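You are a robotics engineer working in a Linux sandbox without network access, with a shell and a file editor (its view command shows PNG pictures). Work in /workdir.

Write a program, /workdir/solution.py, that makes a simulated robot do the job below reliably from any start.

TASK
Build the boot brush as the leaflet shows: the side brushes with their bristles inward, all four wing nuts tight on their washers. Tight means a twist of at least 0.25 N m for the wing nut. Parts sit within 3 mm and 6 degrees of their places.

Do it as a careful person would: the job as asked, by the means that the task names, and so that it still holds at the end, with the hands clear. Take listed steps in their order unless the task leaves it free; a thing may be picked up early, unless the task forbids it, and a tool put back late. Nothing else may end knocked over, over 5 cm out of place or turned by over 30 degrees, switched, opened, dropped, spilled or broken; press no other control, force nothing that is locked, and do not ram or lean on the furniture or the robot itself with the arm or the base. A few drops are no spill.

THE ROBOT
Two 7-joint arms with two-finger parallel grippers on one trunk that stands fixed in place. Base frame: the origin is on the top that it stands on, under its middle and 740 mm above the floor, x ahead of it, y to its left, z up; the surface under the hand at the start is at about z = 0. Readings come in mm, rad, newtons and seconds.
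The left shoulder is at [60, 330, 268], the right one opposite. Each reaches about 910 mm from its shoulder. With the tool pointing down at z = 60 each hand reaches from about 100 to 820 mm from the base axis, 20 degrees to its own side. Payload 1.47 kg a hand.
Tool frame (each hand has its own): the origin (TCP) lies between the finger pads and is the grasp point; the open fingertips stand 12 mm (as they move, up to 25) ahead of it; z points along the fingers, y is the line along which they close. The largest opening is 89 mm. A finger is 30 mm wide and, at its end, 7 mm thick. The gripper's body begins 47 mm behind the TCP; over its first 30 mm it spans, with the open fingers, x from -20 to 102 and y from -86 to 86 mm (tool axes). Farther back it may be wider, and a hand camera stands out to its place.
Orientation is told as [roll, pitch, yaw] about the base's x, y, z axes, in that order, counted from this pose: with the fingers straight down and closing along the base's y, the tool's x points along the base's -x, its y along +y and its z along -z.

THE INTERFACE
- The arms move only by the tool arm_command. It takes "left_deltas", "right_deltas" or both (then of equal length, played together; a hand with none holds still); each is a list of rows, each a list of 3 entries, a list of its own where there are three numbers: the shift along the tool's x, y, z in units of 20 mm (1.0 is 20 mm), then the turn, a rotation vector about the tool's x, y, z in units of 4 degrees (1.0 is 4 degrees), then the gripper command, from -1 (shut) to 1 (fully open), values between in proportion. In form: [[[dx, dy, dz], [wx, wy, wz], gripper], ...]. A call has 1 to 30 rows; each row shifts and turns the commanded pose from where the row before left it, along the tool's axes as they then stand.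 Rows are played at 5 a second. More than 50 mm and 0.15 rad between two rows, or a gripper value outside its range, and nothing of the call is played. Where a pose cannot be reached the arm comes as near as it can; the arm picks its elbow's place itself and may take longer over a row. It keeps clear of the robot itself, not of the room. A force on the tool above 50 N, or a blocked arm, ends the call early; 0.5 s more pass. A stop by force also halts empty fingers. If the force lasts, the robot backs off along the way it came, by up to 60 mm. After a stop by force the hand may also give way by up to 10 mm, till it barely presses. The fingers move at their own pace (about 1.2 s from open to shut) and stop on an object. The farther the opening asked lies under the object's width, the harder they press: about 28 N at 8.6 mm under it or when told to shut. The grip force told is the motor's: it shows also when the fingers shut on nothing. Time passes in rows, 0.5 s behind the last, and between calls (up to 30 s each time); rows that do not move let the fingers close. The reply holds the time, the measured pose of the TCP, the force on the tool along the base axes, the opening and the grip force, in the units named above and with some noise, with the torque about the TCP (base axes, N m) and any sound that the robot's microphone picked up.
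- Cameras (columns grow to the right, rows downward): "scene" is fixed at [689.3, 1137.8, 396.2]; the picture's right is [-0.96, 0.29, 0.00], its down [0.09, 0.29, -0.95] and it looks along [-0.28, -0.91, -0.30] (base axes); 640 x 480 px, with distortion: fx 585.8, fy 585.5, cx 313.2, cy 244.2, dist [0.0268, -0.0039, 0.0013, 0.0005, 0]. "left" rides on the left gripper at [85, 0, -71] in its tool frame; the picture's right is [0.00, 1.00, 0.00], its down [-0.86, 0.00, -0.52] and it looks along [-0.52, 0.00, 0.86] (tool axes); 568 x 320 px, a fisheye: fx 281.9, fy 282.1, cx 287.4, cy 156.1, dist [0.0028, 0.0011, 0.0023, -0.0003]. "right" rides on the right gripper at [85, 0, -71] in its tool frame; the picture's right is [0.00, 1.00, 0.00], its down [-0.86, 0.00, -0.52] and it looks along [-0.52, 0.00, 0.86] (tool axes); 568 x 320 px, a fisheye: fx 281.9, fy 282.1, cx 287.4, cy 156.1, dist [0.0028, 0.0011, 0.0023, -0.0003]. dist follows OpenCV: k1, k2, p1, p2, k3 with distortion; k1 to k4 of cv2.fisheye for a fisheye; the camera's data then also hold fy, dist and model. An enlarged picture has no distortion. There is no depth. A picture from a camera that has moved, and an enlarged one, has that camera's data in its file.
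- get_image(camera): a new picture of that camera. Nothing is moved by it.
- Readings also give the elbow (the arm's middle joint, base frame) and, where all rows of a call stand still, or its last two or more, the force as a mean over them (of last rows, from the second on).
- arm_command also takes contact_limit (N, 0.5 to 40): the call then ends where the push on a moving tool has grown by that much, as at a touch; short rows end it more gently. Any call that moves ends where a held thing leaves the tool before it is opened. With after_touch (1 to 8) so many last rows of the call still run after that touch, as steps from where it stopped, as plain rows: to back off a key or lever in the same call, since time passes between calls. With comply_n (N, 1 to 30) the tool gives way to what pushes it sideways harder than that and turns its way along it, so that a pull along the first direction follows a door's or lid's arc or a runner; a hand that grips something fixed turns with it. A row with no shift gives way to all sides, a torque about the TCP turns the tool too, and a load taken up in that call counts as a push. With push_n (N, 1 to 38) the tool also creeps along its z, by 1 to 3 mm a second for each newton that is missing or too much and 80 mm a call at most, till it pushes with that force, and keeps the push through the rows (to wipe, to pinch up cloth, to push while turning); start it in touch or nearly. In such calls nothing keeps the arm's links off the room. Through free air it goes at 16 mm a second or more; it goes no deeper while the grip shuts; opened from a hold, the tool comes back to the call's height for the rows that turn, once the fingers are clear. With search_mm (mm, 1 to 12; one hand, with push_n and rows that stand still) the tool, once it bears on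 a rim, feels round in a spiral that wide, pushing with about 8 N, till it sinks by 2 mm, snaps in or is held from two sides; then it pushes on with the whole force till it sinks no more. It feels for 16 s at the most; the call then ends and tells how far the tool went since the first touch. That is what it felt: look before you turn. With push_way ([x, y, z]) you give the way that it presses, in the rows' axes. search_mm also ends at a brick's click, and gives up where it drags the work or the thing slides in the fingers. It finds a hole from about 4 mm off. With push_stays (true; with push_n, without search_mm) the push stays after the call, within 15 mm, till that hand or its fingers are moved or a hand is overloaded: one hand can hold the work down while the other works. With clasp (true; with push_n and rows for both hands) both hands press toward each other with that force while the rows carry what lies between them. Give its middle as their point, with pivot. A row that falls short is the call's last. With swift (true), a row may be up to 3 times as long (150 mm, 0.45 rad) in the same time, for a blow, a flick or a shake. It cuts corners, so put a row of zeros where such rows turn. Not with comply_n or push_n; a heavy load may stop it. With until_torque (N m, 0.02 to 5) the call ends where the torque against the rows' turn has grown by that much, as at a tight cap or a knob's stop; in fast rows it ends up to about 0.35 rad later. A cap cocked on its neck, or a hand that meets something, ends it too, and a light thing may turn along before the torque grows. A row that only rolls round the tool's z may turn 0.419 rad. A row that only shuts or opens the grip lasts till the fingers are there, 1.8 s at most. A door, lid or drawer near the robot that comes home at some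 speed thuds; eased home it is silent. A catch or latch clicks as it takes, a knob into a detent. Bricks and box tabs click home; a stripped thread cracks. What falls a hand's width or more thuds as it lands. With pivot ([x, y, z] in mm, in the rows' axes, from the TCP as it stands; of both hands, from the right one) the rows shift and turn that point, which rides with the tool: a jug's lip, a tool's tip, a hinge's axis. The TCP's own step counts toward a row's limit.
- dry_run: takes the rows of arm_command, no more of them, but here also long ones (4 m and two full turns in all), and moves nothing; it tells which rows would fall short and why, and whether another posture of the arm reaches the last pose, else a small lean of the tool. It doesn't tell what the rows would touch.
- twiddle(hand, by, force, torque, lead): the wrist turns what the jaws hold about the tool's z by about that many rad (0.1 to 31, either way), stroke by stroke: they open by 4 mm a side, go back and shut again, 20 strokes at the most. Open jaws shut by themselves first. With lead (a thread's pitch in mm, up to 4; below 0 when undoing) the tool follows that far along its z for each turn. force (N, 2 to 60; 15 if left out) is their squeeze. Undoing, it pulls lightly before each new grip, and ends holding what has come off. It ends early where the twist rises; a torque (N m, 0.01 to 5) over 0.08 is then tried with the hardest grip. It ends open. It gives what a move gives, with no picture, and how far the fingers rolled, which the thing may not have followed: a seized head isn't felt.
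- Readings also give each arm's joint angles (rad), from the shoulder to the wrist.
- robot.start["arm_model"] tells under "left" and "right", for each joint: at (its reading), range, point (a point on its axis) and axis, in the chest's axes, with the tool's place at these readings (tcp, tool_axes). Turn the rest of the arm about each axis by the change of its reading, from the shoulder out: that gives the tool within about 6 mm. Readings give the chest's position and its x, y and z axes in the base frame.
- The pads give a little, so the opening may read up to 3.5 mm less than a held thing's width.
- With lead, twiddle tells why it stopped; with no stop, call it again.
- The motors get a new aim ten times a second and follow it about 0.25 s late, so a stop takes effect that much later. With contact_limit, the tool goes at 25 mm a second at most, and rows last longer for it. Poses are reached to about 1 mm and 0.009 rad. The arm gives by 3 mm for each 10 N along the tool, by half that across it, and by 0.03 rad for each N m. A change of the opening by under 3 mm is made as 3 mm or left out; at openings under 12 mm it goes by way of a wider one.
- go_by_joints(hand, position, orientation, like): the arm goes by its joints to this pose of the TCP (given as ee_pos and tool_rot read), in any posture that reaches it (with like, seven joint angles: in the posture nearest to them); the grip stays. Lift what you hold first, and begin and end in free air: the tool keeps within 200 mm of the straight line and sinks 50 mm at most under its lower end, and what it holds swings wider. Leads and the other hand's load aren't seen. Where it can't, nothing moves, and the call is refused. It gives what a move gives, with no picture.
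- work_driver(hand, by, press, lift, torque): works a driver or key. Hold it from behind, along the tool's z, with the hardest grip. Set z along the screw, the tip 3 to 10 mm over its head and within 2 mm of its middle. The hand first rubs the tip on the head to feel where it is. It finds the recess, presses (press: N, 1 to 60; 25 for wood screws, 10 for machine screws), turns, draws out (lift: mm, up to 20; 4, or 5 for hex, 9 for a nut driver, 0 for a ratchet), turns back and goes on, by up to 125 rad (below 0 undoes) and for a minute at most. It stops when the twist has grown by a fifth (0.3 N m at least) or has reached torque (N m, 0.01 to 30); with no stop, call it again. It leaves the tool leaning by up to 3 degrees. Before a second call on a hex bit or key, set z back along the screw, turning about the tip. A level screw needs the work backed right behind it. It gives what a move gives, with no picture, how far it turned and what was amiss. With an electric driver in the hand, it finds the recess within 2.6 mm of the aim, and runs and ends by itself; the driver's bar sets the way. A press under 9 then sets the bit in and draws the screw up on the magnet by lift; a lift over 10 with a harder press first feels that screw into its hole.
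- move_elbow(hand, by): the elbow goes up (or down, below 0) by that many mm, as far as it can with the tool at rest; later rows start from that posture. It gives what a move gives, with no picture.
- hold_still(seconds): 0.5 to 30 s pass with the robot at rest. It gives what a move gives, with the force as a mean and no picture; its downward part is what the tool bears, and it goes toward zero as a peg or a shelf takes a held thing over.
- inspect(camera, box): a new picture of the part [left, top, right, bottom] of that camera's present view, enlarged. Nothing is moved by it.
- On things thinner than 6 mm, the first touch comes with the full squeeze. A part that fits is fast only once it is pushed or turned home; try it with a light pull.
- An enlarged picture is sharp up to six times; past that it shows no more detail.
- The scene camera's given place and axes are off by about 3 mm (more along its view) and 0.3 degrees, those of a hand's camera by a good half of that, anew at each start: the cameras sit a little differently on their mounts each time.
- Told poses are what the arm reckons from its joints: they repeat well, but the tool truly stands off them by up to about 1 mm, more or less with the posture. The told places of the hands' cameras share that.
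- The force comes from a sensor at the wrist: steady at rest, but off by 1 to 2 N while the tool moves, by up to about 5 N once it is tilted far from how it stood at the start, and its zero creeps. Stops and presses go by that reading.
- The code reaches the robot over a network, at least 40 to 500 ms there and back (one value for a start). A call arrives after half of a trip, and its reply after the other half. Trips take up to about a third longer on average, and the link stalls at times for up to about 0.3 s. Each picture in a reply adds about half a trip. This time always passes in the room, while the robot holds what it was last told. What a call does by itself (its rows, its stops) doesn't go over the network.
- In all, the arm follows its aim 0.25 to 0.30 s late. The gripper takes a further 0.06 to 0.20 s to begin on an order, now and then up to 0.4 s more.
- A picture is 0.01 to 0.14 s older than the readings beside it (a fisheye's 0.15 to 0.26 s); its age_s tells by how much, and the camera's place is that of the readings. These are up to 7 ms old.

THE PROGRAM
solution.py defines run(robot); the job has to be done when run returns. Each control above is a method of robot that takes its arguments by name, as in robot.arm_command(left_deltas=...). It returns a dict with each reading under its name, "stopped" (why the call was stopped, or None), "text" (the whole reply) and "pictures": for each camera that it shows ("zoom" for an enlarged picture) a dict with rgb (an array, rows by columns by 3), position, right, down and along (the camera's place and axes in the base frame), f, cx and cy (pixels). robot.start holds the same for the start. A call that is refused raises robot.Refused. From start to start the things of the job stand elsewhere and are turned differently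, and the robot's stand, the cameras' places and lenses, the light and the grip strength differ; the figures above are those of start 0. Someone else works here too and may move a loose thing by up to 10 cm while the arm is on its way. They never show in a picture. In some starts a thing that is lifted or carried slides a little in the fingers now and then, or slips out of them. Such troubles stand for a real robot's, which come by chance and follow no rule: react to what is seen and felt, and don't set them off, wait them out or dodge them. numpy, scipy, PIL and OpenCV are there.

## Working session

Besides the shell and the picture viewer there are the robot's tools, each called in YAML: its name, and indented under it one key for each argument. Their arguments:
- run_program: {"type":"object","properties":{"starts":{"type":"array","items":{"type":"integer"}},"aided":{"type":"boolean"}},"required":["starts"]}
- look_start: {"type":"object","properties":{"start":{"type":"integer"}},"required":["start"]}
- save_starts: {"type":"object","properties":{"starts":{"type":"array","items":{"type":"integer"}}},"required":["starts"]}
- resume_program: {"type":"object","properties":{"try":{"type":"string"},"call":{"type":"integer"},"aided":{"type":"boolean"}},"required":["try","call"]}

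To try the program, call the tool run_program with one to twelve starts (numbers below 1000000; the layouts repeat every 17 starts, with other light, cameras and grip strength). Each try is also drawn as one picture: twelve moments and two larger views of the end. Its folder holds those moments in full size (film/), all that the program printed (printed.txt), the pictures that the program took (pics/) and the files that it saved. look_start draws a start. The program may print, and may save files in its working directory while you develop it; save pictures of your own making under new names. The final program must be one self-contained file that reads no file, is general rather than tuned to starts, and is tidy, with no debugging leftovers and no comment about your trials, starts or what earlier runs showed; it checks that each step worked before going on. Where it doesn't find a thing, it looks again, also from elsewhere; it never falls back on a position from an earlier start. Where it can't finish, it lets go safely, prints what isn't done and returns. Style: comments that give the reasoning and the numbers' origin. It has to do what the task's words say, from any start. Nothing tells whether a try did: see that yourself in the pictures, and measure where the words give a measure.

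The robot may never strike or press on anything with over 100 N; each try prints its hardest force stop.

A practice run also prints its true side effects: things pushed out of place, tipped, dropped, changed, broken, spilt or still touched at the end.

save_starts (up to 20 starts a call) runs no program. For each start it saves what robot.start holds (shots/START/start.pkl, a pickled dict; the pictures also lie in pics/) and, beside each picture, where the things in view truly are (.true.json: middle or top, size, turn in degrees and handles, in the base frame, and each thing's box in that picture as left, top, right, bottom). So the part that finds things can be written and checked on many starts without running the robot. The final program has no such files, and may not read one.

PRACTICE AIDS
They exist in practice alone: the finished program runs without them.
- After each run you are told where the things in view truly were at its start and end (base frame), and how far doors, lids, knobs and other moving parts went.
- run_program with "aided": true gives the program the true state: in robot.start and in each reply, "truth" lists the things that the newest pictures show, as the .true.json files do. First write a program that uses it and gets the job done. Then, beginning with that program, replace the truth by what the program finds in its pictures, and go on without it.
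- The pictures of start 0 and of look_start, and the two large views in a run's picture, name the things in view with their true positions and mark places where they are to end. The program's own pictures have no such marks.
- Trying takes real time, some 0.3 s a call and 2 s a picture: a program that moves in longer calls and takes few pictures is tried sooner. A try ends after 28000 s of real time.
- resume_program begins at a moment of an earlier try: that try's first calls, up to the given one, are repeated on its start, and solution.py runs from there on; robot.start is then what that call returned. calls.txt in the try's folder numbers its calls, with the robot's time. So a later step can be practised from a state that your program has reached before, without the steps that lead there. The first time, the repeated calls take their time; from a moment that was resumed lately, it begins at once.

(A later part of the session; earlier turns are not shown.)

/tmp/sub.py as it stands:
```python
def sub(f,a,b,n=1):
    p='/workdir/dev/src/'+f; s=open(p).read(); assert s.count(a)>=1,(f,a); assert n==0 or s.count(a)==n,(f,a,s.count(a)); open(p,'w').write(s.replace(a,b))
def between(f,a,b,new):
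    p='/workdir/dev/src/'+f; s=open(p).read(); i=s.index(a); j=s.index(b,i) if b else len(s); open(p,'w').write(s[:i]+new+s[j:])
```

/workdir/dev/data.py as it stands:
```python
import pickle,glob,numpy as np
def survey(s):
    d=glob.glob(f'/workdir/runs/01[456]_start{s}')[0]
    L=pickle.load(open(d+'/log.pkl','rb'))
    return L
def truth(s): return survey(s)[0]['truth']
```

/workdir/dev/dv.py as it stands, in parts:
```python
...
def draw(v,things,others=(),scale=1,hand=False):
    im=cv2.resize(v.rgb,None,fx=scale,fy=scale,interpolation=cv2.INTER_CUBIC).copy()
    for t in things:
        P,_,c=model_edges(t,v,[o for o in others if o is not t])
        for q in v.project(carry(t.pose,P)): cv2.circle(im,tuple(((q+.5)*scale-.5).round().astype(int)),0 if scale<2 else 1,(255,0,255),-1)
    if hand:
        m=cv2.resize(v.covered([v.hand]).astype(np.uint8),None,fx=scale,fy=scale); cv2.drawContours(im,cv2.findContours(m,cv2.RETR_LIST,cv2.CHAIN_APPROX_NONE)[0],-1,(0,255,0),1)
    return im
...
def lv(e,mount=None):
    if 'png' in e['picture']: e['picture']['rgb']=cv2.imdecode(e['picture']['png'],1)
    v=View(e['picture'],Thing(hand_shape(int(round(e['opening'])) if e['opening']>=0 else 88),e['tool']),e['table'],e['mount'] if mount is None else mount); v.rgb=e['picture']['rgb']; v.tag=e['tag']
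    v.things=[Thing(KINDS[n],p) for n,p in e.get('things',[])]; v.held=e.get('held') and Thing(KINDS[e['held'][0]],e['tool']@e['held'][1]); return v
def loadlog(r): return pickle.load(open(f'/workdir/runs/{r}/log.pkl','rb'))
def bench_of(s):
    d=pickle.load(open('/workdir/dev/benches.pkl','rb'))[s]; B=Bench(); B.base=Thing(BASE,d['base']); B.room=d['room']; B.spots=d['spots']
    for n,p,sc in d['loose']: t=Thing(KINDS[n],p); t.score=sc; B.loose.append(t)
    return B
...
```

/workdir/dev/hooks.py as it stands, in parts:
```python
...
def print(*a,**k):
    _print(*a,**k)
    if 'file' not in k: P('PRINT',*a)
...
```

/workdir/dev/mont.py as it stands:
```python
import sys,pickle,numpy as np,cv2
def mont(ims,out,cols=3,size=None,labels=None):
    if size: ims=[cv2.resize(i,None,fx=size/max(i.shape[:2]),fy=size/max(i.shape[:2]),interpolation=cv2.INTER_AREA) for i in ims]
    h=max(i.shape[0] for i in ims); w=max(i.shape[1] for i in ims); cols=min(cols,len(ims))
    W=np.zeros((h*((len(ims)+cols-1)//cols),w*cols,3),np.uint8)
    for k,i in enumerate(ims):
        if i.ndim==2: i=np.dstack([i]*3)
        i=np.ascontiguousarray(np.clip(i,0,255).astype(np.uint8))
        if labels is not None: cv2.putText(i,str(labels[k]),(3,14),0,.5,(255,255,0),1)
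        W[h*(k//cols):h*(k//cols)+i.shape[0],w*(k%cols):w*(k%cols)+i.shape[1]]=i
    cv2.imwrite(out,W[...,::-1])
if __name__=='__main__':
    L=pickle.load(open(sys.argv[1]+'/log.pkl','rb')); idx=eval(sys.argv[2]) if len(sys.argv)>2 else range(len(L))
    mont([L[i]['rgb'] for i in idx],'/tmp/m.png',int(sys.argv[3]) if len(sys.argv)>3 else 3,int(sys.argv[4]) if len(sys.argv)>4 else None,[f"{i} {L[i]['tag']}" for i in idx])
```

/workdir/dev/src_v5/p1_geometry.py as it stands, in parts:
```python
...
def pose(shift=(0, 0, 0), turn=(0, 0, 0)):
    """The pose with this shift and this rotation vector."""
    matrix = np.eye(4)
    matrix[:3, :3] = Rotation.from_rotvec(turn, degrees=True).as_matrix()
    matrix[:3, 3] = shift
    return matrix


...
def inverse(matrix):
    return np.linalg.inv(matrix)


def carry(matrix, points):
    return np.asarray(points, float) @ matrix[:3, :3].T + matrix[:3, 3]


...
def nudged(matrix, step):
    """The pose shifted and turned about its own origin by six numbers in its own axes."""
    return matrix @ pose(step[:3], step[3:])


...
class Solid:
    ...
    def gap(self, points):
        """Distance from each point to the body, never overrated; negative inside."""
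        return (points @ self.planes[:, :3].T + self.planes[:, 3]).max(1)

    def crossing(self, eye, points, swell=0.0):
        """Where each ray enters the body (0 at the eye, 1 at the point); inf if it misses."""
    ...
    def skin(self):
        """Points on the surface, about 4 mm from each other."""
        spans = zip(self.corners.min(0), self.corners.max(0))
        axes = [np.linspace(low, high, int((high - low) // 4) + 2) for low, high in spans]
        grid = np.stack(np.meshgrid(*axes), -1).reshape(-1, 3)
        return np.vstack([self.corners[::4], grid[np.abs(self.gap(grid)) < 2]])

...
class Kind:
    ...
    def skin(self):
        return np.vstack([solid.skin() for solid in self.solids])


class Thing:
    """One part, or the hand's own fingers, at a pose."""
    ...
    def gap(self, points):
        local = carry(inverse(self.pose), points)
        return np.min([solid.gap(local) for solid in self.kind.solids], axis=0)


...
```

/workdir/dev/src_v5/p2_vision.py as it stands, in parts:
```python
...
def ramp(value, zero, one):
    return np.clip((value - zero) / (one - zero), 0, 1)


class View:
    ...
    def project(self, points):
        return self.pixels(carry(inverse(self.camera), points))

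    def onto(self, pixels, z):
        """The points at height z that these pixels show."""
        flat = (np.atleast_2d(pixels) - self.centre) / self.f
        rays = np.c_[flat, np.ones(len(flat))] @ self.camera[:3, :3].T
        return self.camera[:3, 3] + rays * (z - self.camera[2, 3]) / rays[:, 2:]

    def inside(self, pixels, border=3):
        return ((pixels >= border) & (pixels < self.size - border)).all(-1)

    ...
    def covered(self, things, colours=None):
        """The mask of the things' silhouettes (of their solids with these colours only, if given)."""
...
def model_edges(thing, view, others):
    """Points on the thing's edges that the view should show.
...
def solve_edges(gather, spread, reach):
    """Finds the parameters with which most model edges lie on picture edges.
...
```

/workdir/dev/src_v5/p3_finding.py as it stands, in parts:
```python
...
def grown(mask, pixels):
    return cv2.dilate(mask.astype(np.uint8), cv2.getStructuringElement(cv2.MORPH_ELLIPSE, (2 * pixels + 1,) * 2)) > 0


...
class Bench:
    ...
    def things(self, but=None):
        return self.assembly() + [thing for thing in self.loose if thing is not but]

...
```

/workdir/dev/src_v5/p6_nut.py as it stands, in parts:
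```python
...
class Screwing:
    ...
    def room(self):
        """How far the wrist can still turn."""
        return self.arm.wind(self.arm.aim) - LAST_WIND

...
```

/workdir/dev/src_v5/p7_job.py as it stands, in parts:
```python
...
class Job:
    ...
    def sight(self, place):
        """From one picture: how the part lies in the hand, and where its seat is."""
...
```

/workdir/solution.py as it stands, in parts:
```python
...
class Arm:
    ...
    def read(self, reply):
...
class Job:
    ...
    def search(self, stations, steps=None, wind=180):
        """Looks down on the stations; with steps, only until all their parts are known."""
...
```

```bash
cd /workdir; cp dev/final_037.py solution.py; grep -hE "DROP|TRUTH|SETBACK" runs/038_start{0,1,2,3,4,5,6,7,8,9,10,11}/trace.txt | cut -d']' -f2- | cut -c1-170 | grep -v DROP | tr -d "'" | awk '{a[NR]=$0} END{for(i=1;i<=NR;i++) print a[i]}' | tail -26; cat > /tmp/o.py <<'E'
exec(open('/workdir/dev/dv.py').read())
import re
def shots(s,run='038'):
    L=loadlog(f'{run}_start{s}'); out=[]; d=None
    for l in open(f'/workdir/runs/{run}_start{s}/trace.txt'):
        m=re.match(r'\[(\d+) \d+s\] (DROP (\D+) \[|TRUTH)',l)
        if m and m.group(3): d=(int(m.group(1)),m.group(3).strip())
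        elif m: out.append((d[1],[e for e in L if d[0]<e['call']<=int(m.group(1))]))
    return out
if __name__=='__main__' and len(sys.argv)>1:
    ims=[];lab=[]
    for s in eval(sys.argv[1]):
        for i,(n,es) in enumerate(shots(s)):
            if es and re.search(sys.argv[2],n+str(i)):
                im=lv(es[0]).rgb; ims.append(im[70:500,70:500]); lab.append(f'{s}.{i} {n}')
    mont(ims,'/tmp/m.png',int(sys.argv[3]),int(sys.argv[4]),lab)
E
python3 /tmp/o.py 'range(9)' 'sole|scraper|side' 6 300
```

```text
 TRUTH [( brush, 88, 51, 87, 33), ( brush, 35, -66, 76, 152)]
 TRUTH [( brush, 23, 129, 56, 162), ( brush, 0, -77, 83, 1)]
 TRUTH [(washer, -80, -20, 30, 20), (washer, 276, 101, 4, 0), (washer, -309, 212, 4, 0), (washer, -359, 95, 4, 0)]
 TRUTH [(washer, -80, -20, 30, 20), (washer, -94, 92, 112, 1), (washer, -309, 212, 4, 0), (washer, -359, 95, 4, 0)]
 TRUTH [(washer, -80, -20, 30, 20), (washer, -94, 92, 112, 1), (washer, -309, 212, 4, 0), (washer, -94, 92, 120, 1)]
 TRUTH [(washer, -80, -20, 30, 19), (washer, -94, 92, 112, 1), (washer, -76, 33, 34, 90), (washer, -94, 92, 120, 1)]
 TRUTH [(ng nut, 347, -22, 11, 0)]
 TRUTH [(ng nut, 78, 17, 31, 90)]
 TRUTH [(ng nut, 78, 17, 31, 90)]
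 TRUTH [(ng nut, 78, 17, 31, 90)]
 TRUTH [(washer, 299, 93, 4, 0), (washer, -296, 111, 4, 0), (washer, -288, 220, 4, 0), (washer, -263, -11, 4, 0)]
 TRUTH [(washer, 299, 93, 4, 0), (washer, -296, 111, 4, 0), (washer, -288, 220, 4, 0), (washer, -95, -92, 112, 0)]
 TRUTH [(washer, 72, -19, 33, 90), (washer, -296, 111, 4, 0), (washer, -288, 220, 4, 0), (washer, -95, -92, 112, 0)]
 TRUTH [(washer, 72, -19, 33, 90), (washer, -119, -99, 33, 90), (washer, -288, 220, 4, 0), (washer, -95, -92, 112, 0)]
 TRUTH [(ng nut, 303, -193, 11, 0)]
 TRUTH [(ng nut, 81, -12, 47, 83)]
 TRUTH [(ng nut, 81, -12, 47, 83)]
 TRUTH [(ng nut, 81, -12, 47, 83)]
 TRUTH [(washer, 340, 134, 4, 0), (washer, 241, 149, 4, 0), (washer, -211, 173, 4, 0), (washer, -118, -58, 30, 156)]
 TRUTH [(washer, 570, -98, 4, 0), (washer, 241, 149, 4, 0), (washer, -211, 173, 4, 0), (washer, -118, -58, 30, 156)]
 TRUTH [(washer, 570, -98, 4, 0), (washer, -191, 133, 11, 90), (washer, -211, 173, 4, 0), (washer, -118, -58, 30, 156)]
 TRUTH [(washer, 570, -98, 4, 0), (washer, -191, 133, 11, 90), (washer, -75, -30, 29, 165), (washer, -118, -58, 30, 156)]
 TRUTH [(ng nut, 326, -146, 11, 0)]
 TRUTH [(ng nut, 42, -17, 76, 0)]
 TRUTH [(ng nut, 42, -17, 76, 0)]
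 TRUTH [(ng nut, 42, -17, 76, 0)]
```

View /tmp/m.png

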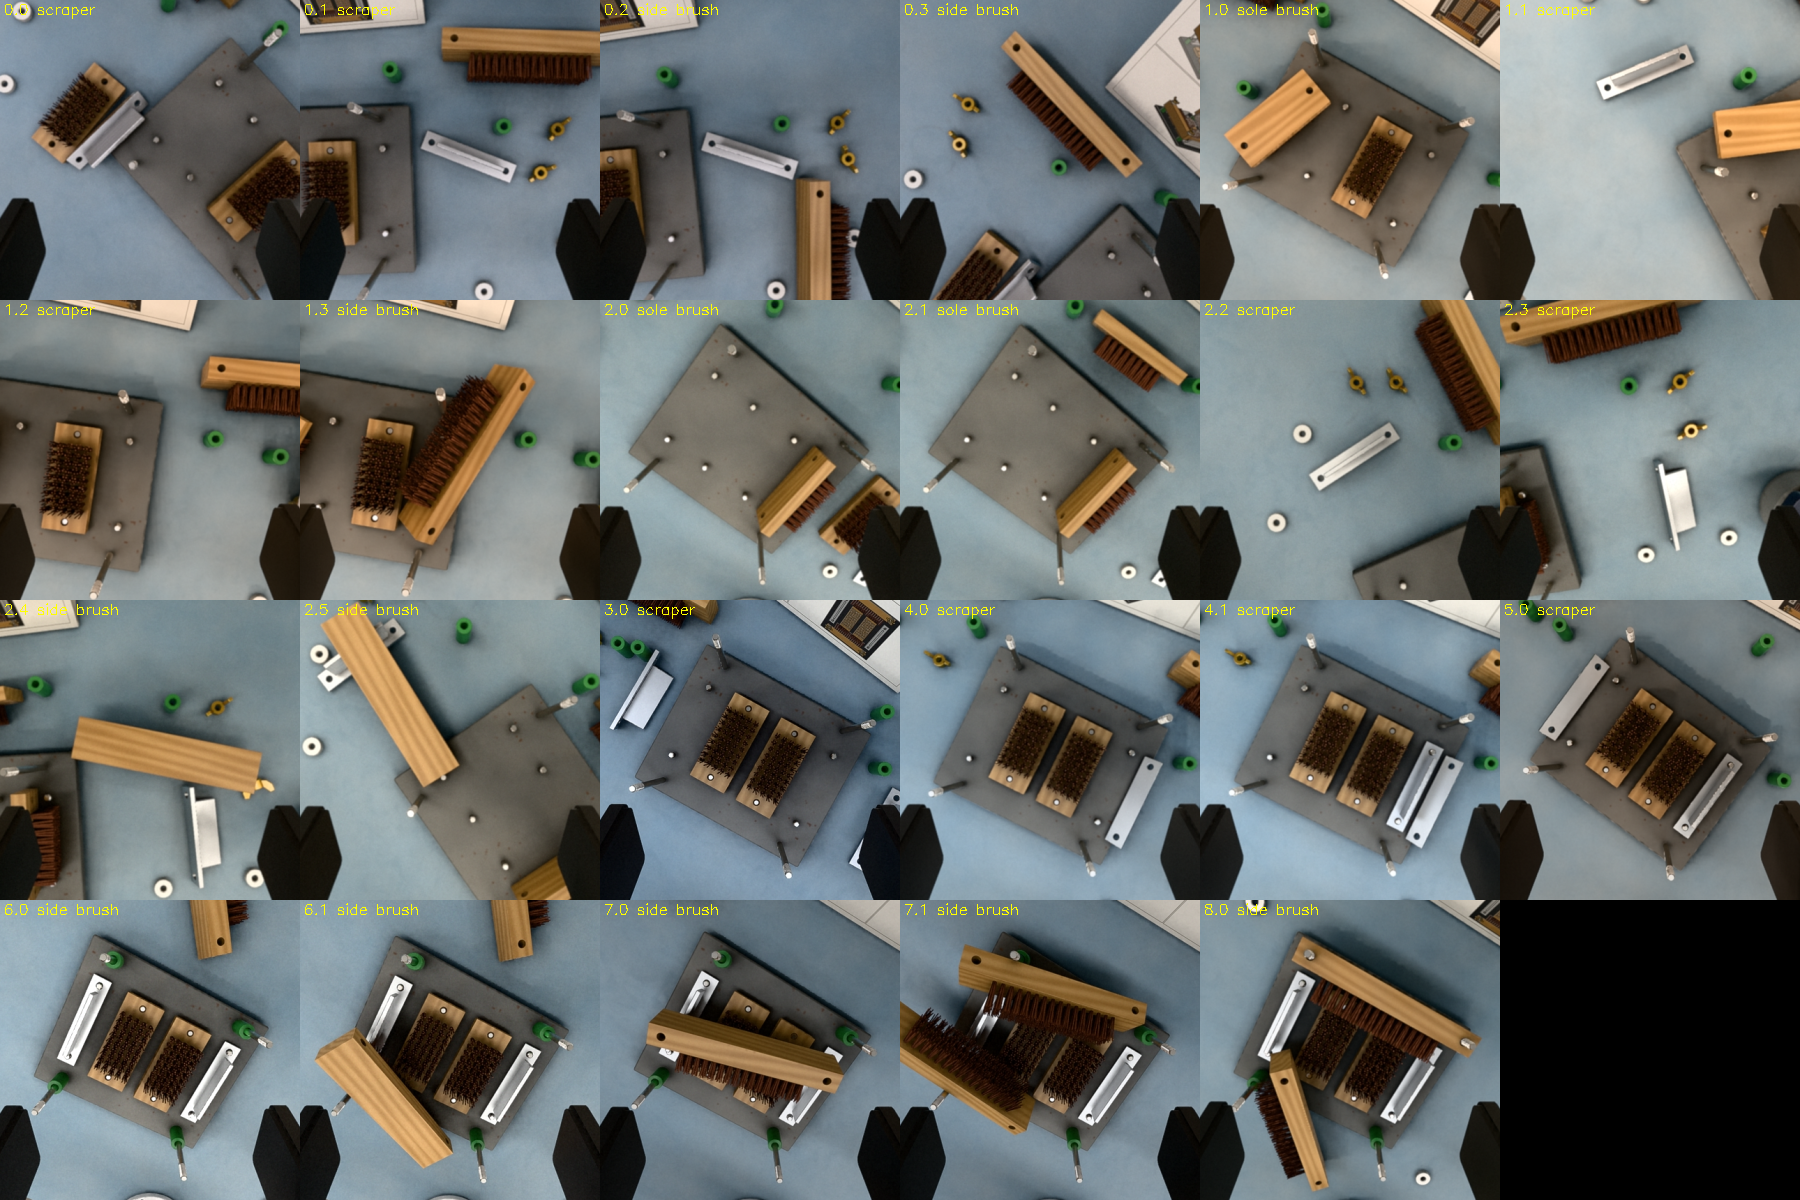

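```bash
cd /workdir; cp /tmp/o.py dev/drops.py; cat > /tmp/o2.py <<'E'
import sys; sys.argv=sys.argv[:1]
exec(open('/workdir/dev/drops.py').read())
ims=[];lab=[]
for s in (3,5,9,10,11):
    n,es=shots(s)[-1]
    for e in es[:2]: ims.append(lv(e).rgb[50:520,50:520]); lab.append(f'{s} {n}')
mont(ims[0::2]+ims[1::2],'/tmp/m.png',5,390,lab[0::2]+lab[1::2])
E
python3 /tmp/o2.py; grep -h "SETBACK" runs/038*/trace.txt | cut -c1-150
```

```text
[88 155s] SETBACK sole brush the fingers did not close on the sole brush
[195 314s] SETBACK side brush the left arm fell short of its aim
[122 208s] SETBACK scraper the fingers did not close on the scraper
```

View /tmp/m.png

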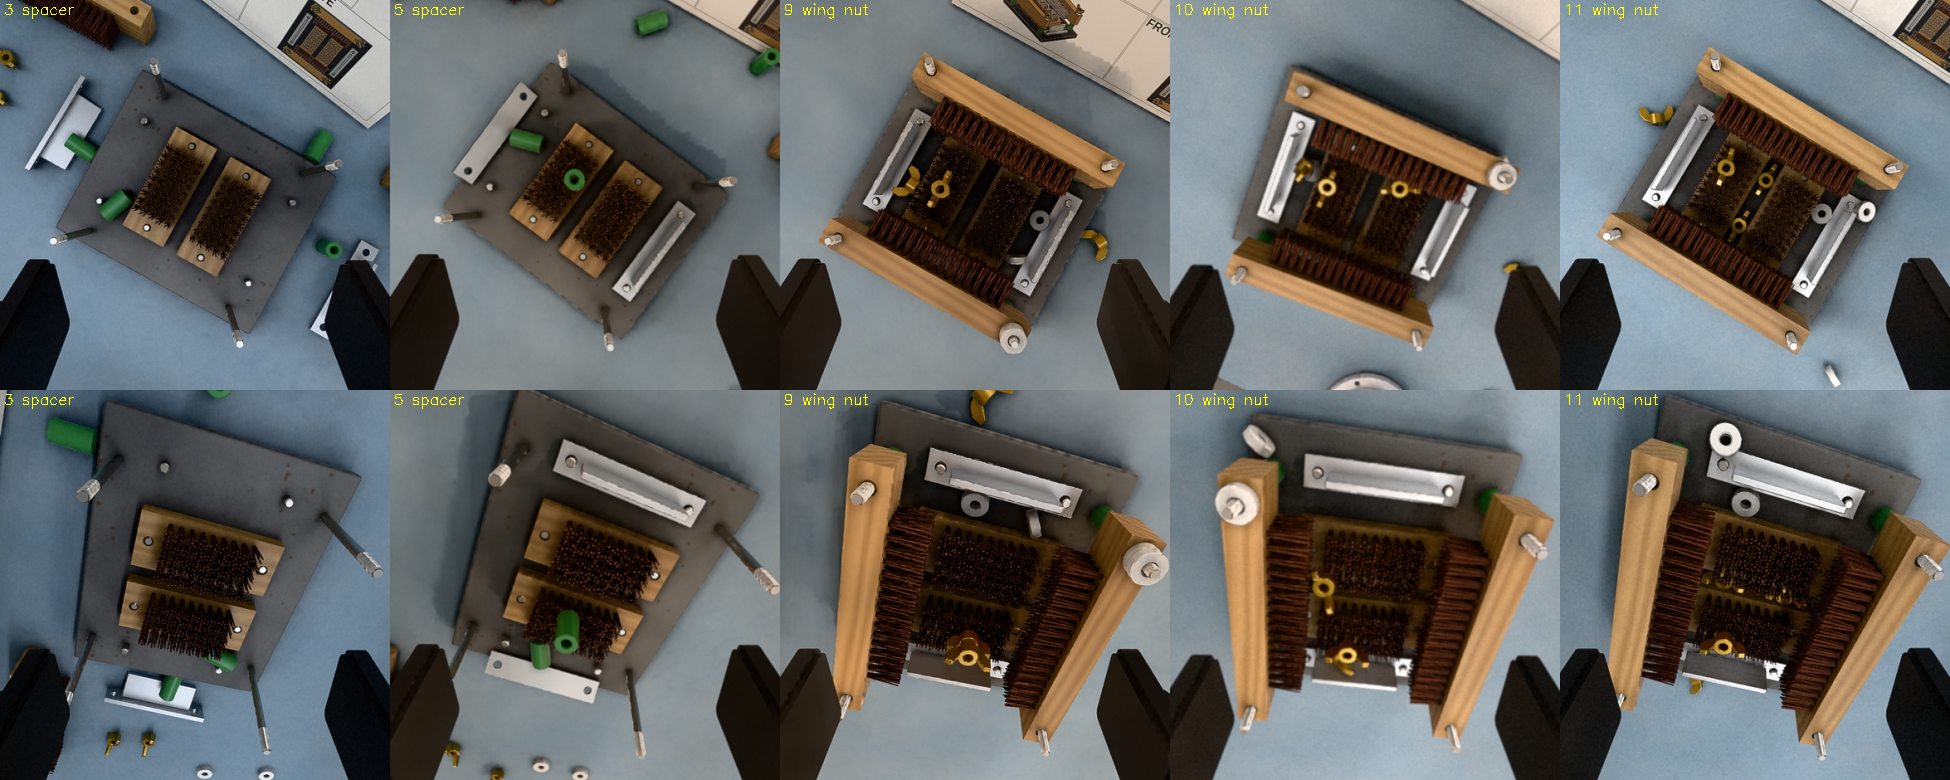

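```bash
cd /workdir; cat > dev/src/p3x_strays.py <<'E'
# --------------------------------------------------------------------------
# Finding a stray: a dropped part that lies any way up, on anything
# --------------------------------------------------------------------------

MATERIALS = ("table", "grey", "steel", "wood", "bristle", "green", "brass")


class Evidence:
    """What one view shows beyond the known things.

    gains tells, per material and pixel, by how much that material would match better than what is expected there.
    """

    def __init__(self, view, known):
        self.view = view
        grid = np.stack(np.meshgrid(*map(np.arange, view.size)), -1)
        self.ground = view.onto(grid.reshape(-1, 2), 0).reshape(*grid.shape[:2], 3)
        self.heights, expected = self.drawn(known)
        hand = grown(view.covered([view.hand]), 3)
        shown = self.materials((expected == MATERIALS.index("grey")) & ~hand)
        # The known things may be off by a pixel or two, so what is expected nearby counts as well.
        matched = np.max([image * grown(expected == index, 2) for index, image in enumerate(shown)], axis=0)
        self.gains = (shown - matched) * ~hand

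    def materials(self, plate):
        """The view's colour classes, with steel told from the darker plate and brass from the redder wood."""
        classes, (red, blue, light) = self.view.classes, np.moveaxis(self.view.colour, 2, 0)
        bright = ramp(light - np.median(light[plate]), 0.1, 0.35) if plate.any() else 1.0
        yellow, black = ramp(-blue - red, 0.25, 0.5), ramp(light, -1.2, -1.7)
        shown = {**classes, "grey": np.maximum(classes["grey"] * (1 - bright), 0.7 * black * (1 - classes["green"])),
                 "steel": classes["grey"] * (0.6 + 0.4 * bright), "bristle": np.maximum(classes["bristle"], 0.7 * black),
                 "wood": classes["wood"] * (1 - 0.5 * yellow), "brass": classes["brass"] * (0.4 + 0.6 * yellow)}
        return np.array([shown[name] for name in MATERIALS], np.float32)

    def drawn(self, things):
        """Per pixel, the height and the material of the nearest surface if the table held just these things."""
        heights, materials = np.zeros(self.ground.shape[:2]), np.zeros(self.ground.shape[:2], int)
        eye = self.view.camera[:3, 3]
        for thing in things:
            back = inverse(thing.pose)
            for solid in thing.kind.solids:
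                pixels = self.view.project(carry(thing.pose, solid.corners))
                low, high = np.clip([pixels.min(0), pixels.max(0) + 2], 0, self.view.size).astype(int)
                window = np.s_[low[1]:high[1], low[0]:high[0]]
                entry = solid.crossing(carry(back, eye), carry(back, self.ground[window].reshape(-1, 3)))
                height = eye[2] * (1 - entry.reshape(heights[window].shape))
                materials[window][height > heights[window]] = MATERIALS.index(solid.colour)
                heights[window] = np.maximum(heights[window], height)
        return heights, materials

    def gain_at(self, points, materials):
        """The gain from having these materials at these points; none where they would be out of sight."""
        column, row = np.moveaxis(np.clip(self.view.project(points).round(), 0, self.view.size - 1).astype(int), -1, 0)
        return self.gains[materials, row, column] * (points[..., 2] > self.heights[row, column] - 2)

    def gain_of(self, thing):
        """The gain from the whole thing, in square mm."""
        heights, materials = self.drawn([thing])
        rows, columns = np.nonzero(heights > self.heights)
        depth = carry(inverse(self.view.camera), thing.middle)[2]
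        return self.gains[materials[rows, columns], rows, columns].sum() * (depth / self.view.f) ** 2


E
cat > /tmp/e.py <<'E'
import sys,time; A=sys.argv[1:]; sys.argv=sys.argv[:1]
exec(open('/workdir/dev/drops.py').read())
ims=[];lab=[]
for s,i,j in eval(A[0]):
    n,es=shots(s)[i]; v=lv(es[j]); t=time.time(); E=Evidence(v,v.things); k=KINDS[n]
    cs=[MATERIALS.index(c) for c in dict.fromkeys(so.colour for so in k.solids)]
    g=E.gains[cs].max(0); im=np.dstack([128+127*E.gains[cs[0]],128+127*E.gains[cs[-1]],128+127*g])
    ims+=[v.rgb[50:520,50:520],im[50:520,50:520]]; lab+=[f'{s}.{i} {n}',f'{time.time()-t:.1f}']
mont(ims,'/tmp/m.png',6,300,lab)
E
python3 /tmp/e.py '[(1,0,0),(2,0,1),(3,0,0),(4,0,1),(7,0,0),(8,0,1),(5,2,0),(9,3,0),(11,3,1),(9,7,0),(10,7,1),(11,7,0)]'
```

```text
(no output)
```

View /tmp/m.png

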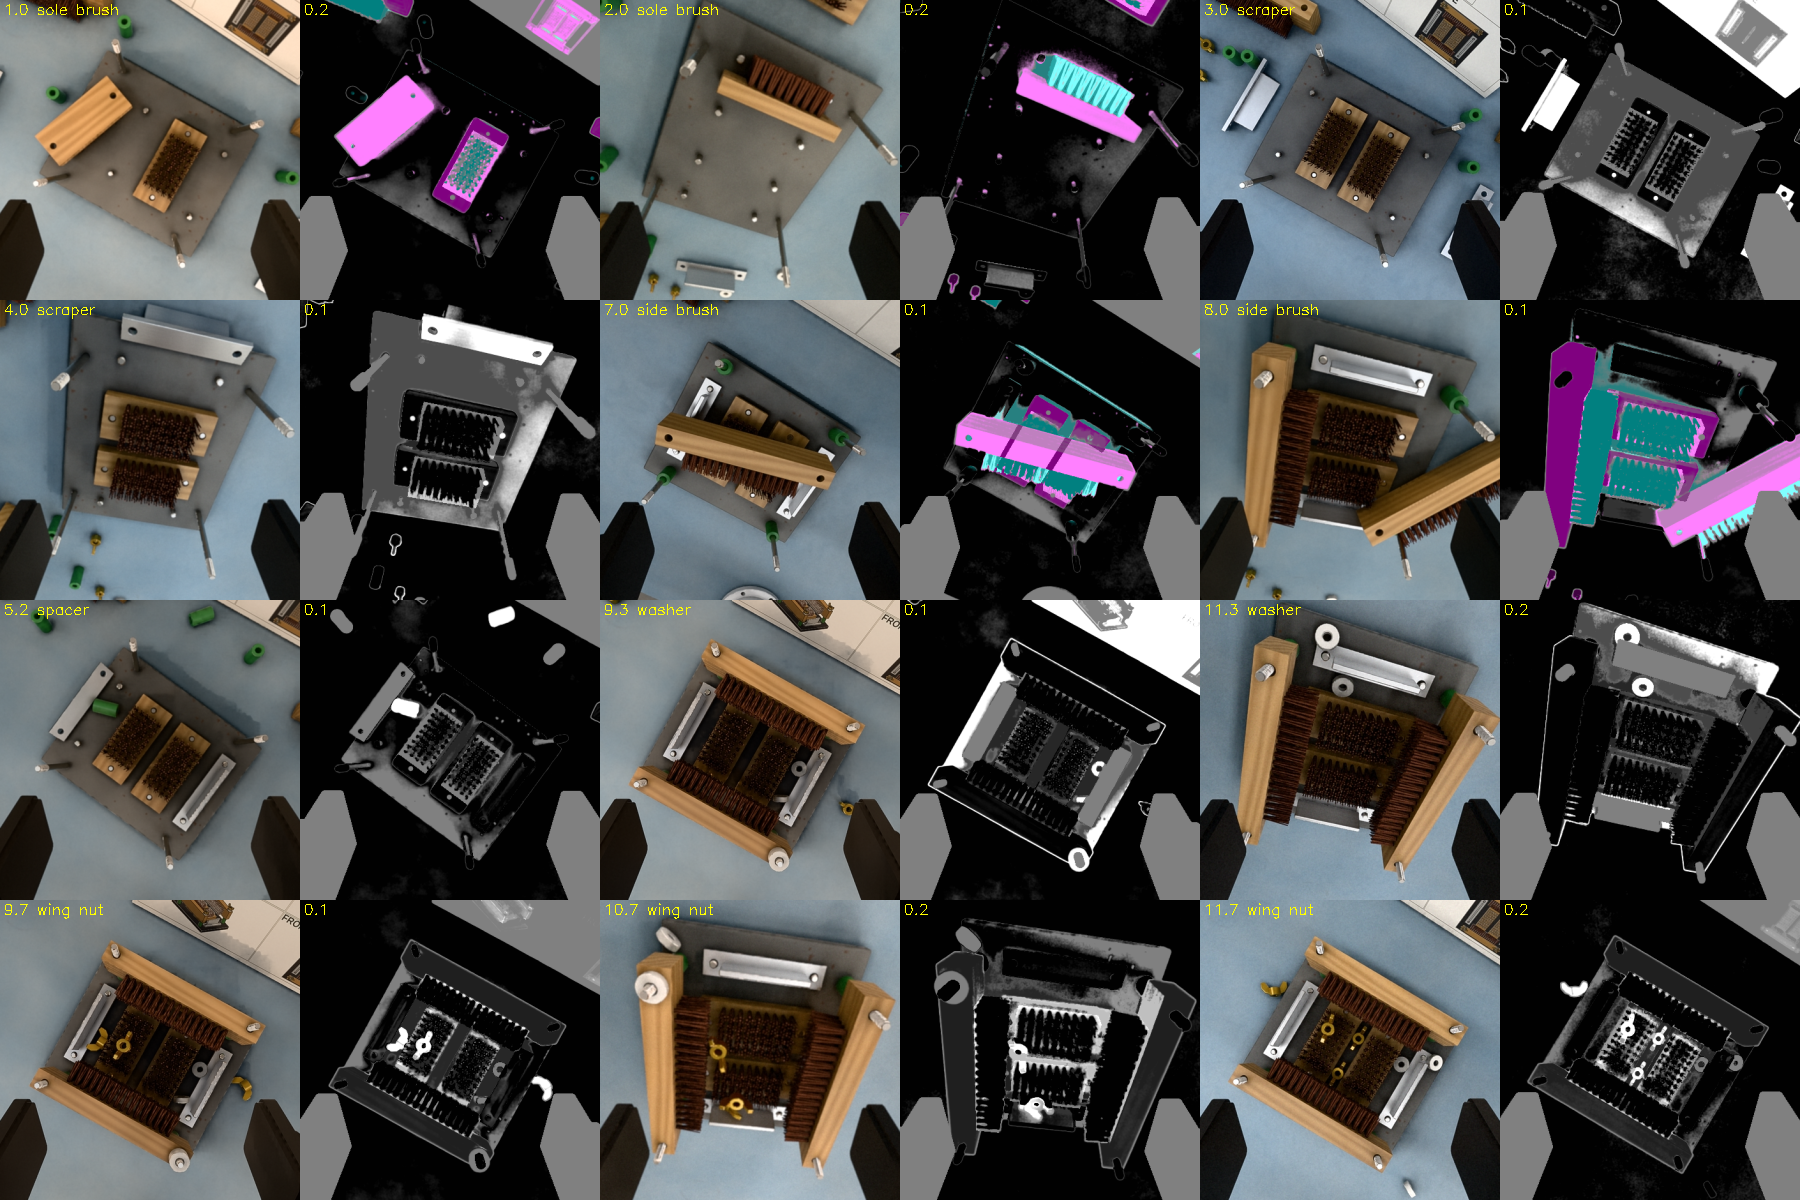

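```bash
cd /workdir; python3 - <<'E'
exec(open('/tmp/sub.py').read())
f='p3x_strays.py'
sub(f,'np.median(light[plate]), 0.1, 0.35)','np.percentile(light[plate], 80), 0.1, 0.35)')
sub(f,'ramp(-blue - red, 0.25, 0.5), ramp','ramp(-blue - red, 0.25, 0.5) * ramp(light, -1.6, -1.1), ramp')
sub(f,'''        self.gains = (shown - matched) * ~hand
''','''        between_tufts = shown[MATERIALS.index("wood")] * (expected == MATERIALS.index("bristle"))
        self.gains = (shown - np.maximum(matched, 0.7 * between_tufts)) * ~hand
        self.gains[:, [0, -1]] = self.gains[:, :, [0, -1]] = 0        # what lies outside the picture is looked up here
''')
open('/workdir/dev/src/'+f,'a').write('''def facets(kind, random):
    """Some 200 points on the outside of a part, with their normals and materials."""
    found = []
    for solid in kind.solids:
        points = solid.skin()
        normals = solid.planes[np.argmax(points @ solid.planes[:, :3].T + solid.planes[:, 3], axis=1), :3]
        points = points - normals * solid.gap(points)[:, None]
        bare = Thing(kind, np.eye(4)).gap(points + normals) > 0
        found.append(np.c_[points, normals, np.full(len(points), MATERIALS.index(solid.colour))][bare])
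    found = random.permutation(np.vstack(found))[:200]
    return found[:, :3], found[:, 3:6], found[:, 6].astype(int)


def likely_places(kind, evidence, around, room):
    """The few places near a spot where most views show the part's materials unexpectedly."""
    steps = np.arange(-220.0, 221, 5)
    cells = np.stack(np.meshgrid(around[0] + steps, around[1] + steps, np.arange(4.0, 140, 5)), -1)
    materials = {MATERIALS.index(solid.colour) for solid in kind.solids}
    votes = np.mean([np.max([seen.gain_at(cells, material) for material in materials], axis=0) for seen in evidence], axis=0)
    votes = ndimage.gaussian_filter(votes, 2 if kind.radius > 50 else 1, mode="constant")
    peaks = (votes == ndimage.maximum_filter(votes, 7)) & (votes > 0.05)
    places = cells[peaks][np.argsort(-votes[peaks])]
    return [place for place in places if not behind(place, room)][:5]


def best_poses(kind, evidence, place):
    """Tries the part every way up at a place, and lets the best of these poses climb by ever smaller random steps."""
    random = np.random.default_rng(0)
    points, normals, materials = facets(kind, random)
    middle = points.mean(0)

    def scores(turns, shifts):
        turns = turns.swapaxes(1, 2)
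        world, total, buried = (points - middle) @ turns + shifts[:, None], 0, True
        for seen in evidence:
            to_eye = seen.view.camera[:3, 3] - place
            facing = np.maximum(normals @ turns @ to_eye / np.linalg.norm(to_eye), 0)
            total = total + facing * seen.gain_at(world, materials) / len(evidence)
            buried = buried & seen.covers(world)
        return (total - 0.2 * buried).mean(1)

    turns = Rotation.random(3000, random_state=random).as_matrix()
    shifts = place + random.normal(size=(3000, 3)) * kind.radius / 8
    turns, shifts = (values[np.argsort(scores(turns, shifts))[-60:]] for values in (turns, shifts))
    for size in np.geomspace(1, 0.06, 18):
        count, steps = len(turns), random.normal(size=(len(turns), 30, 6)) * size * (random.random((len(turns), 30, 6)) < 0.5)
        steps[:, 0] = 0
        turns = (turns[:, None] @ Rotation.from_rotvec(0.5 * steps[..., 3:].reshape(-1, 3)).as_matrix().reshape(count, 30, 3, 3))
        shifts = shifts[:, None] + (turns @ steps[..., :3, None])[..., 0] * np.ptp(points, axis=0) / 4
        score = scores(turns.reshape(-1, 3, 3), shifts.reshape(-1, 3)).reshape(count, 30)
        keep = np.argsort(score.max(1))[-max(count * 9 // 10, 8):]
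        turns, shifts = (values[keep, score.argmax(1)[keep]] for values in (turns, shifts))
    return [Thing(kind, pose(shift - turn @ middle, Rotation.from_matrix(turn).as_rotvec(degrees=True)))
            for turn, shift in zip(turns, shifts)]


def find_stray(kind, views, bench, around):
    """A part of this kind that the views show near a spot besides the known things, or None."""
    known = bench.things()
    evidence = [Evidence(view, known) for view in views]

    def gain(thing):
        return np.mean([seen.gain_of(thing) for seen in evidence])

    found = []
    for place in likely_places(kind, evidence, around, bench.room):
        rough = max(best_poses(kind, evidence, place), key=gain)

        def gather(x):
            return [(view, model_edges(Thing(kind, nudged(rough.pose, x)), view, known),
                     lambda y, view=view: inverse(view.camera) @ nudged(rough.pose, y)) for view in views]

        turn = np.degrees(2 / kind.radius)
        step, share = solve_edges(gather, (2, 2, 2, 6, turn, turn), 5)
        stray = Thing(kind, nudged(rough.pose, step))
        found.append((rough, stray, gain(rough), gain(stray), share))
    return found


''')
between(f,'    def gain_at(','    def gain_of','''    def lookup(self, points):
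        column, row = np.moveaxis(np.clip(self.view.project(points).round(), 0, self.view.size - 1).astype(int), -1, 0)
        return row, column

    def covers(self, points):
        """Which points are out of sight, in or behind the known things."""
        return points[..., 2] < self.heights[self.lookup(points)] - 2

    def gain_at(self, points, materials):
        """The gain from having these materials at these points."""
        return self.gains[(materials, *self.lookup(points))] * ~self.covers(points)

''')
E
cat > dev/tstray.py <<'E'
import sys,time; A=sys.argv[1:]; sys.argv=sys.argv[:1]
exec(open('/workdir/dev/drops.py').read())
def behind(place,room): return False
ims=[];lab=[]
for s,i in eval(A[0]):
    n,es=shots(s)[i]; vs=[lv(e) for e in es]; k=KINDS[n]; B=bench_of(s); B.things=lambda:vs[0].things; B.base=vs[0].things[0]
    t=time.time(); F=find_stray(k,vs,B,B.base.pose[:3,3]); F.sort(key=lambda f:-f[3]); area=ConvexHull(k.corners).area/4
    print(s,i,n,len(vs),f'{time.time()-t:.0f}s')
    for r,st,g0,g1,sh in F:
        c=carry(st.pose,(k.corners.min(0)+k.corners.max(0))/2); T=min((t for t in es[-1]['truth'] if n in t['name']),key=lambda t:np.linalg.norm(t['centre']-c))
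        print(f'    {g0/area:.2f} {g1/area:.2f} sh {sh:.2f}',carry(inverse(B.base.pose),c).round(),round(np.degrees(np.arccos(st.pose[2,2]))),'true',(c-T['centre']).round(),T['tilt'])
    ims.append(draw(vs[0],[f[1] for f in F if f[3]/area>.15],vs[0].things)[50:520,50:520]); lab.append(f'{s}.{i}')
mont(ims,'/tmp/m.png',4,None,lab)
E
python3 dev/tstray.py '[(1,0),(2,0),(3,0),(4,0),(6,1),(7,0),(8,0),(5,4),(9,3),(11,3),(9,7),(11,7)]'
```

```text
1 0 sole brush 3 5s
    1.15 1.16 sh 0.91 [101.   4.  43.] 178 true [ 0. -1. -1.] 180
    0.29 0.29 sh 0.53 [ -25. -258.   40.] 119 true [ 190. -175.   -4.] 0
2 0 sole brush 3 6s
    0.73 0.74 sh 0.98 [-88.  -1.  50.] 102 true [ 2. -0.  2.] 97
    0.23 0.23 sh 0.20 [ -21. -293.   55.] 113 true [ 236. -187.    7.] 97
3 0 scraper 3 10s
    0.97 1.01 sh 1.00 [179.  -2.   7.] 104 true [ 1. -2. -2.] 106
    0.99 1.01 sh 0.34 [-103. -228.   51.] 80 true [246. -86.  31.] 0
    0.98 0.97 sh 0.19 [ -90. -218.  100.] 36 true [248. -71.  80.] 0
    0.83 0.83 sh 0.54 [  71. -224.   45.] 14 true [  81. -236.   36.] 106
4 0 scraper 3 7s
    0.88 0.87 sh 0.35 [ -78. -243.   90.] 40 true [ 224. -127.   72.] 145
    0.67 0.70 sh 0.73 [  75. -251.   17.] 109 true [337. -23.  -1.] 145
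    0.57 0.58 sh 0.88 [-123.    7.   47.] 33 true [13. 14. 29.] 145
6 1 side brush 3 11s
    0.94 0.95 sh 0.97 [41. 76. 71.] 90 true [-1. -1.  0.] 90
    0.94 0.95 sh 0.98 [41. 76. 71.] 90 true [-1. -1.  0.] 90
    0.49 0.50 sh 1.00 [  41. -251.   23.] 168 true [ 1.  0. -1.] 169
    0.27 0.27 sh 0.46 [  54. -238.   65.] 36 true [-1. 18. 41.] 169
7 0 side brush 3 15s
    0.42 0.45 sh 0.95 [12. -5. 90.] 12 true [-0. -0.  1.] 169
    0.42 0.45 sh 0.95 [12. -5. 90.] 168 true [-0. -0.  1.] 169
    0.36 0.45 sh 0.94 [13. -4. 90.] 168 true [-0.  0.  1.] 169
    0.07 0.07 sh 0.33 [-103. -240.  103.] 99 true [  84. -248.   14.] 169
    0.06 0.06 sh 0.19 [ -10. -240.   53.] 76 true [ 150. -183.  -36.] 169
8 0 side brush 3 15s
    0.81 0.82 sh 0.95 [ 23. 128.  57.] 163 true [-0. -1.  1.] 162
    0.81 0.82 sh 0.96 [ 23. 128.  57.] 163 true [-0. -1.  1.] 162
    0.59 0.58 sh 0.51 [ 22. 113.  57.] 155 true [ 11. -11.   1.] 162
    0.11 0.12 sh 0.23 [ -31. -264.   49.] 160 true [ 119. -146.  -34.] 1
5 4 spacer 3 15s
    0.92 0.93 sh 1.00 [ 97. -15.  32.] 89 true [-0. -0. -0.] 90
    0.76 0.77 sh 1.00 [ 21. -10.  83.] 2 true [-0.  0.  0.] 0
    0.61 0.64 sh 1.00 [ -71. -258.   25.] 9 true [-2.  5.  7.] 180
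    0.61 0.64 sh 1.00 [  67. -225.    8.] 87 true [ 0. -0. -2.] 90
    0.48 0.49 sh 0.86 [  63. -216.   27.] 151 true [-8.  4. 17.] 90
9 3 washer 3 15s
    1.55 1.52 sh 0.25 [ 100. -198.   45.] 137 true [253.   4.  15.] 19
    1.35 1.35 sh 0.32 [ -28. -210.   22.] 47 true [172. -96.  -8.] 19
    1.21 1.19 sh 0.46 [  -9. -158.  128.] 134 true [148. -46.  98.] 19
    1.08 1.07 sh 0.28 [ -49. -235.  114.] 124 true [ 175. -128.   84.] 19
    0.70 0.67 sh 0.64 [-138. -150.  127.] 76 true [  52. -133.   97.] 19
11 3 washer 3 11s
    1.07 1.06 sh 0.28 [-116. -198.  117.] 51 true [100. -98.  87.] 156
    1.07 1.05 sh 0.48 [ -23. -214.  134.] 63 true [177. -44. 104.] 156
    0.84 0.83 sh 0.58 [ -37. -259.   19.] 139 true [199. -86. -11.] 156
    0.54 0.54 sh 0.04 [  17. -276.   45.] 154 true [249. -60.  15.] 156
    0.51 0.51 sh 1.00 [-120.  -58.   33.] 134 true [-2. -1.  3.] 156
9 7 wing nut 3 13s
    0.80 0.82 sh 1.00 [-157.  -29.   10.] 82 true [-131. -200.  -21.] 90
    0.47 0.50 sh 0.84 [76. 17. 37.] 115 true [-1. -1.  6.] 90
    0.35 0.37 sh 0.89 [34.  4. 95.] 3 true [-21. -40.  64.] 90
    0.14 0.15 sh 0.55 [  61. -233.   40.] 36 true [ 166. -186.    9.] 90
    0.14 0.13 sh 0.58 [  56. -245.   22.] 31 true [ 171. -199.   -9.] 90
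11 7 wing nut 3 11s
    0.61 0.65 sh 0.98 [155. -31.  10.] 111 true [ 91.  69. -66.] 0
    0.12 0.13 sh 0.99 [ 0. 32. 34.] 3 true [-64.   5. -42.] 0
    0.13 0.13 sh 0.57 [ -70. -242.   65.] 20 true [  78. -239.  -11.] 0
    0.12 0.12 sh 0.50 [ -71. -234.   94.] 84 true [  72. -234.   18.] 0
    0.10 0.11 sh 0.61 [  1. -33.  45.] 102 true [-18. -40. -31.] 0
```

```bash
cd /workdir; python3 - <<'E'
exec(open('/tmp/sub.py').read())
f='p3x_strays.py'
sub(f,'def __init__(self, view, known):','def __init__(self, view, known, room):')
sub(f,'''        self.gains[:, [0, -1]] =''','''        pixels, leaflet = view.project(room), np.zeros_like(hand)
        leaflet[self.lookup(room[view.inside(pixels)])] = True
        self.gains[:, grown(leaflet, 8)] = 0              # it is white, and shows pictures of the parts
        self.gains[:, [0, -1]] =''')
sub(f,'Evidence(view, known)','Evidence(view, known, bench.room)')
sub(f,'around, room):','around):')
sub(f,'around, bench.room):','around):')
sub(f,'''    places = cells[peaks][np.argsort(-votes[peaks])]
    return [place for place in places if not behind(place, room)][:5]''','''    return cells[peaks][np.argsort(-votes[peaks])[:5]]''')
E
cat > /tmp/e.py <<'E'
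import sys,time; A=sys.argv[1:]; sys.argv=sys.argv[:1]
exec(open('/workdir/dev/drops.py').read())
ims=[];lab=[]
for s,i in eval(A[0]):
  for j in range(3):
    n,es=shots(s)[i]; v=lv(es[j]); t=time.time(); E=Evidence(v,v.things,bench_of(s).room); k=KINDS[n]
    cs=[MATERIALS.index(c) for c in dict.fromkeys(so.colour for so in k.solids)]
    g=E.gains[cs].max(0); im=np.dstack([128+127*E.gains[cs[0]],128+127*E.gains[cs[-1]],128+127*g])
    ims+=[v.rgb,im]; lab+=[f'{s}.{i} {n}',str(carry(inverse(v.things[0].pose),v.camera[:3,3]).round())]
mont(ims,'/tmp/m.png',6,320,lab)
E
python3 /tmp/e.py '[(4,0),(9,3),(11,7)]'
```

```text
(no output)
```

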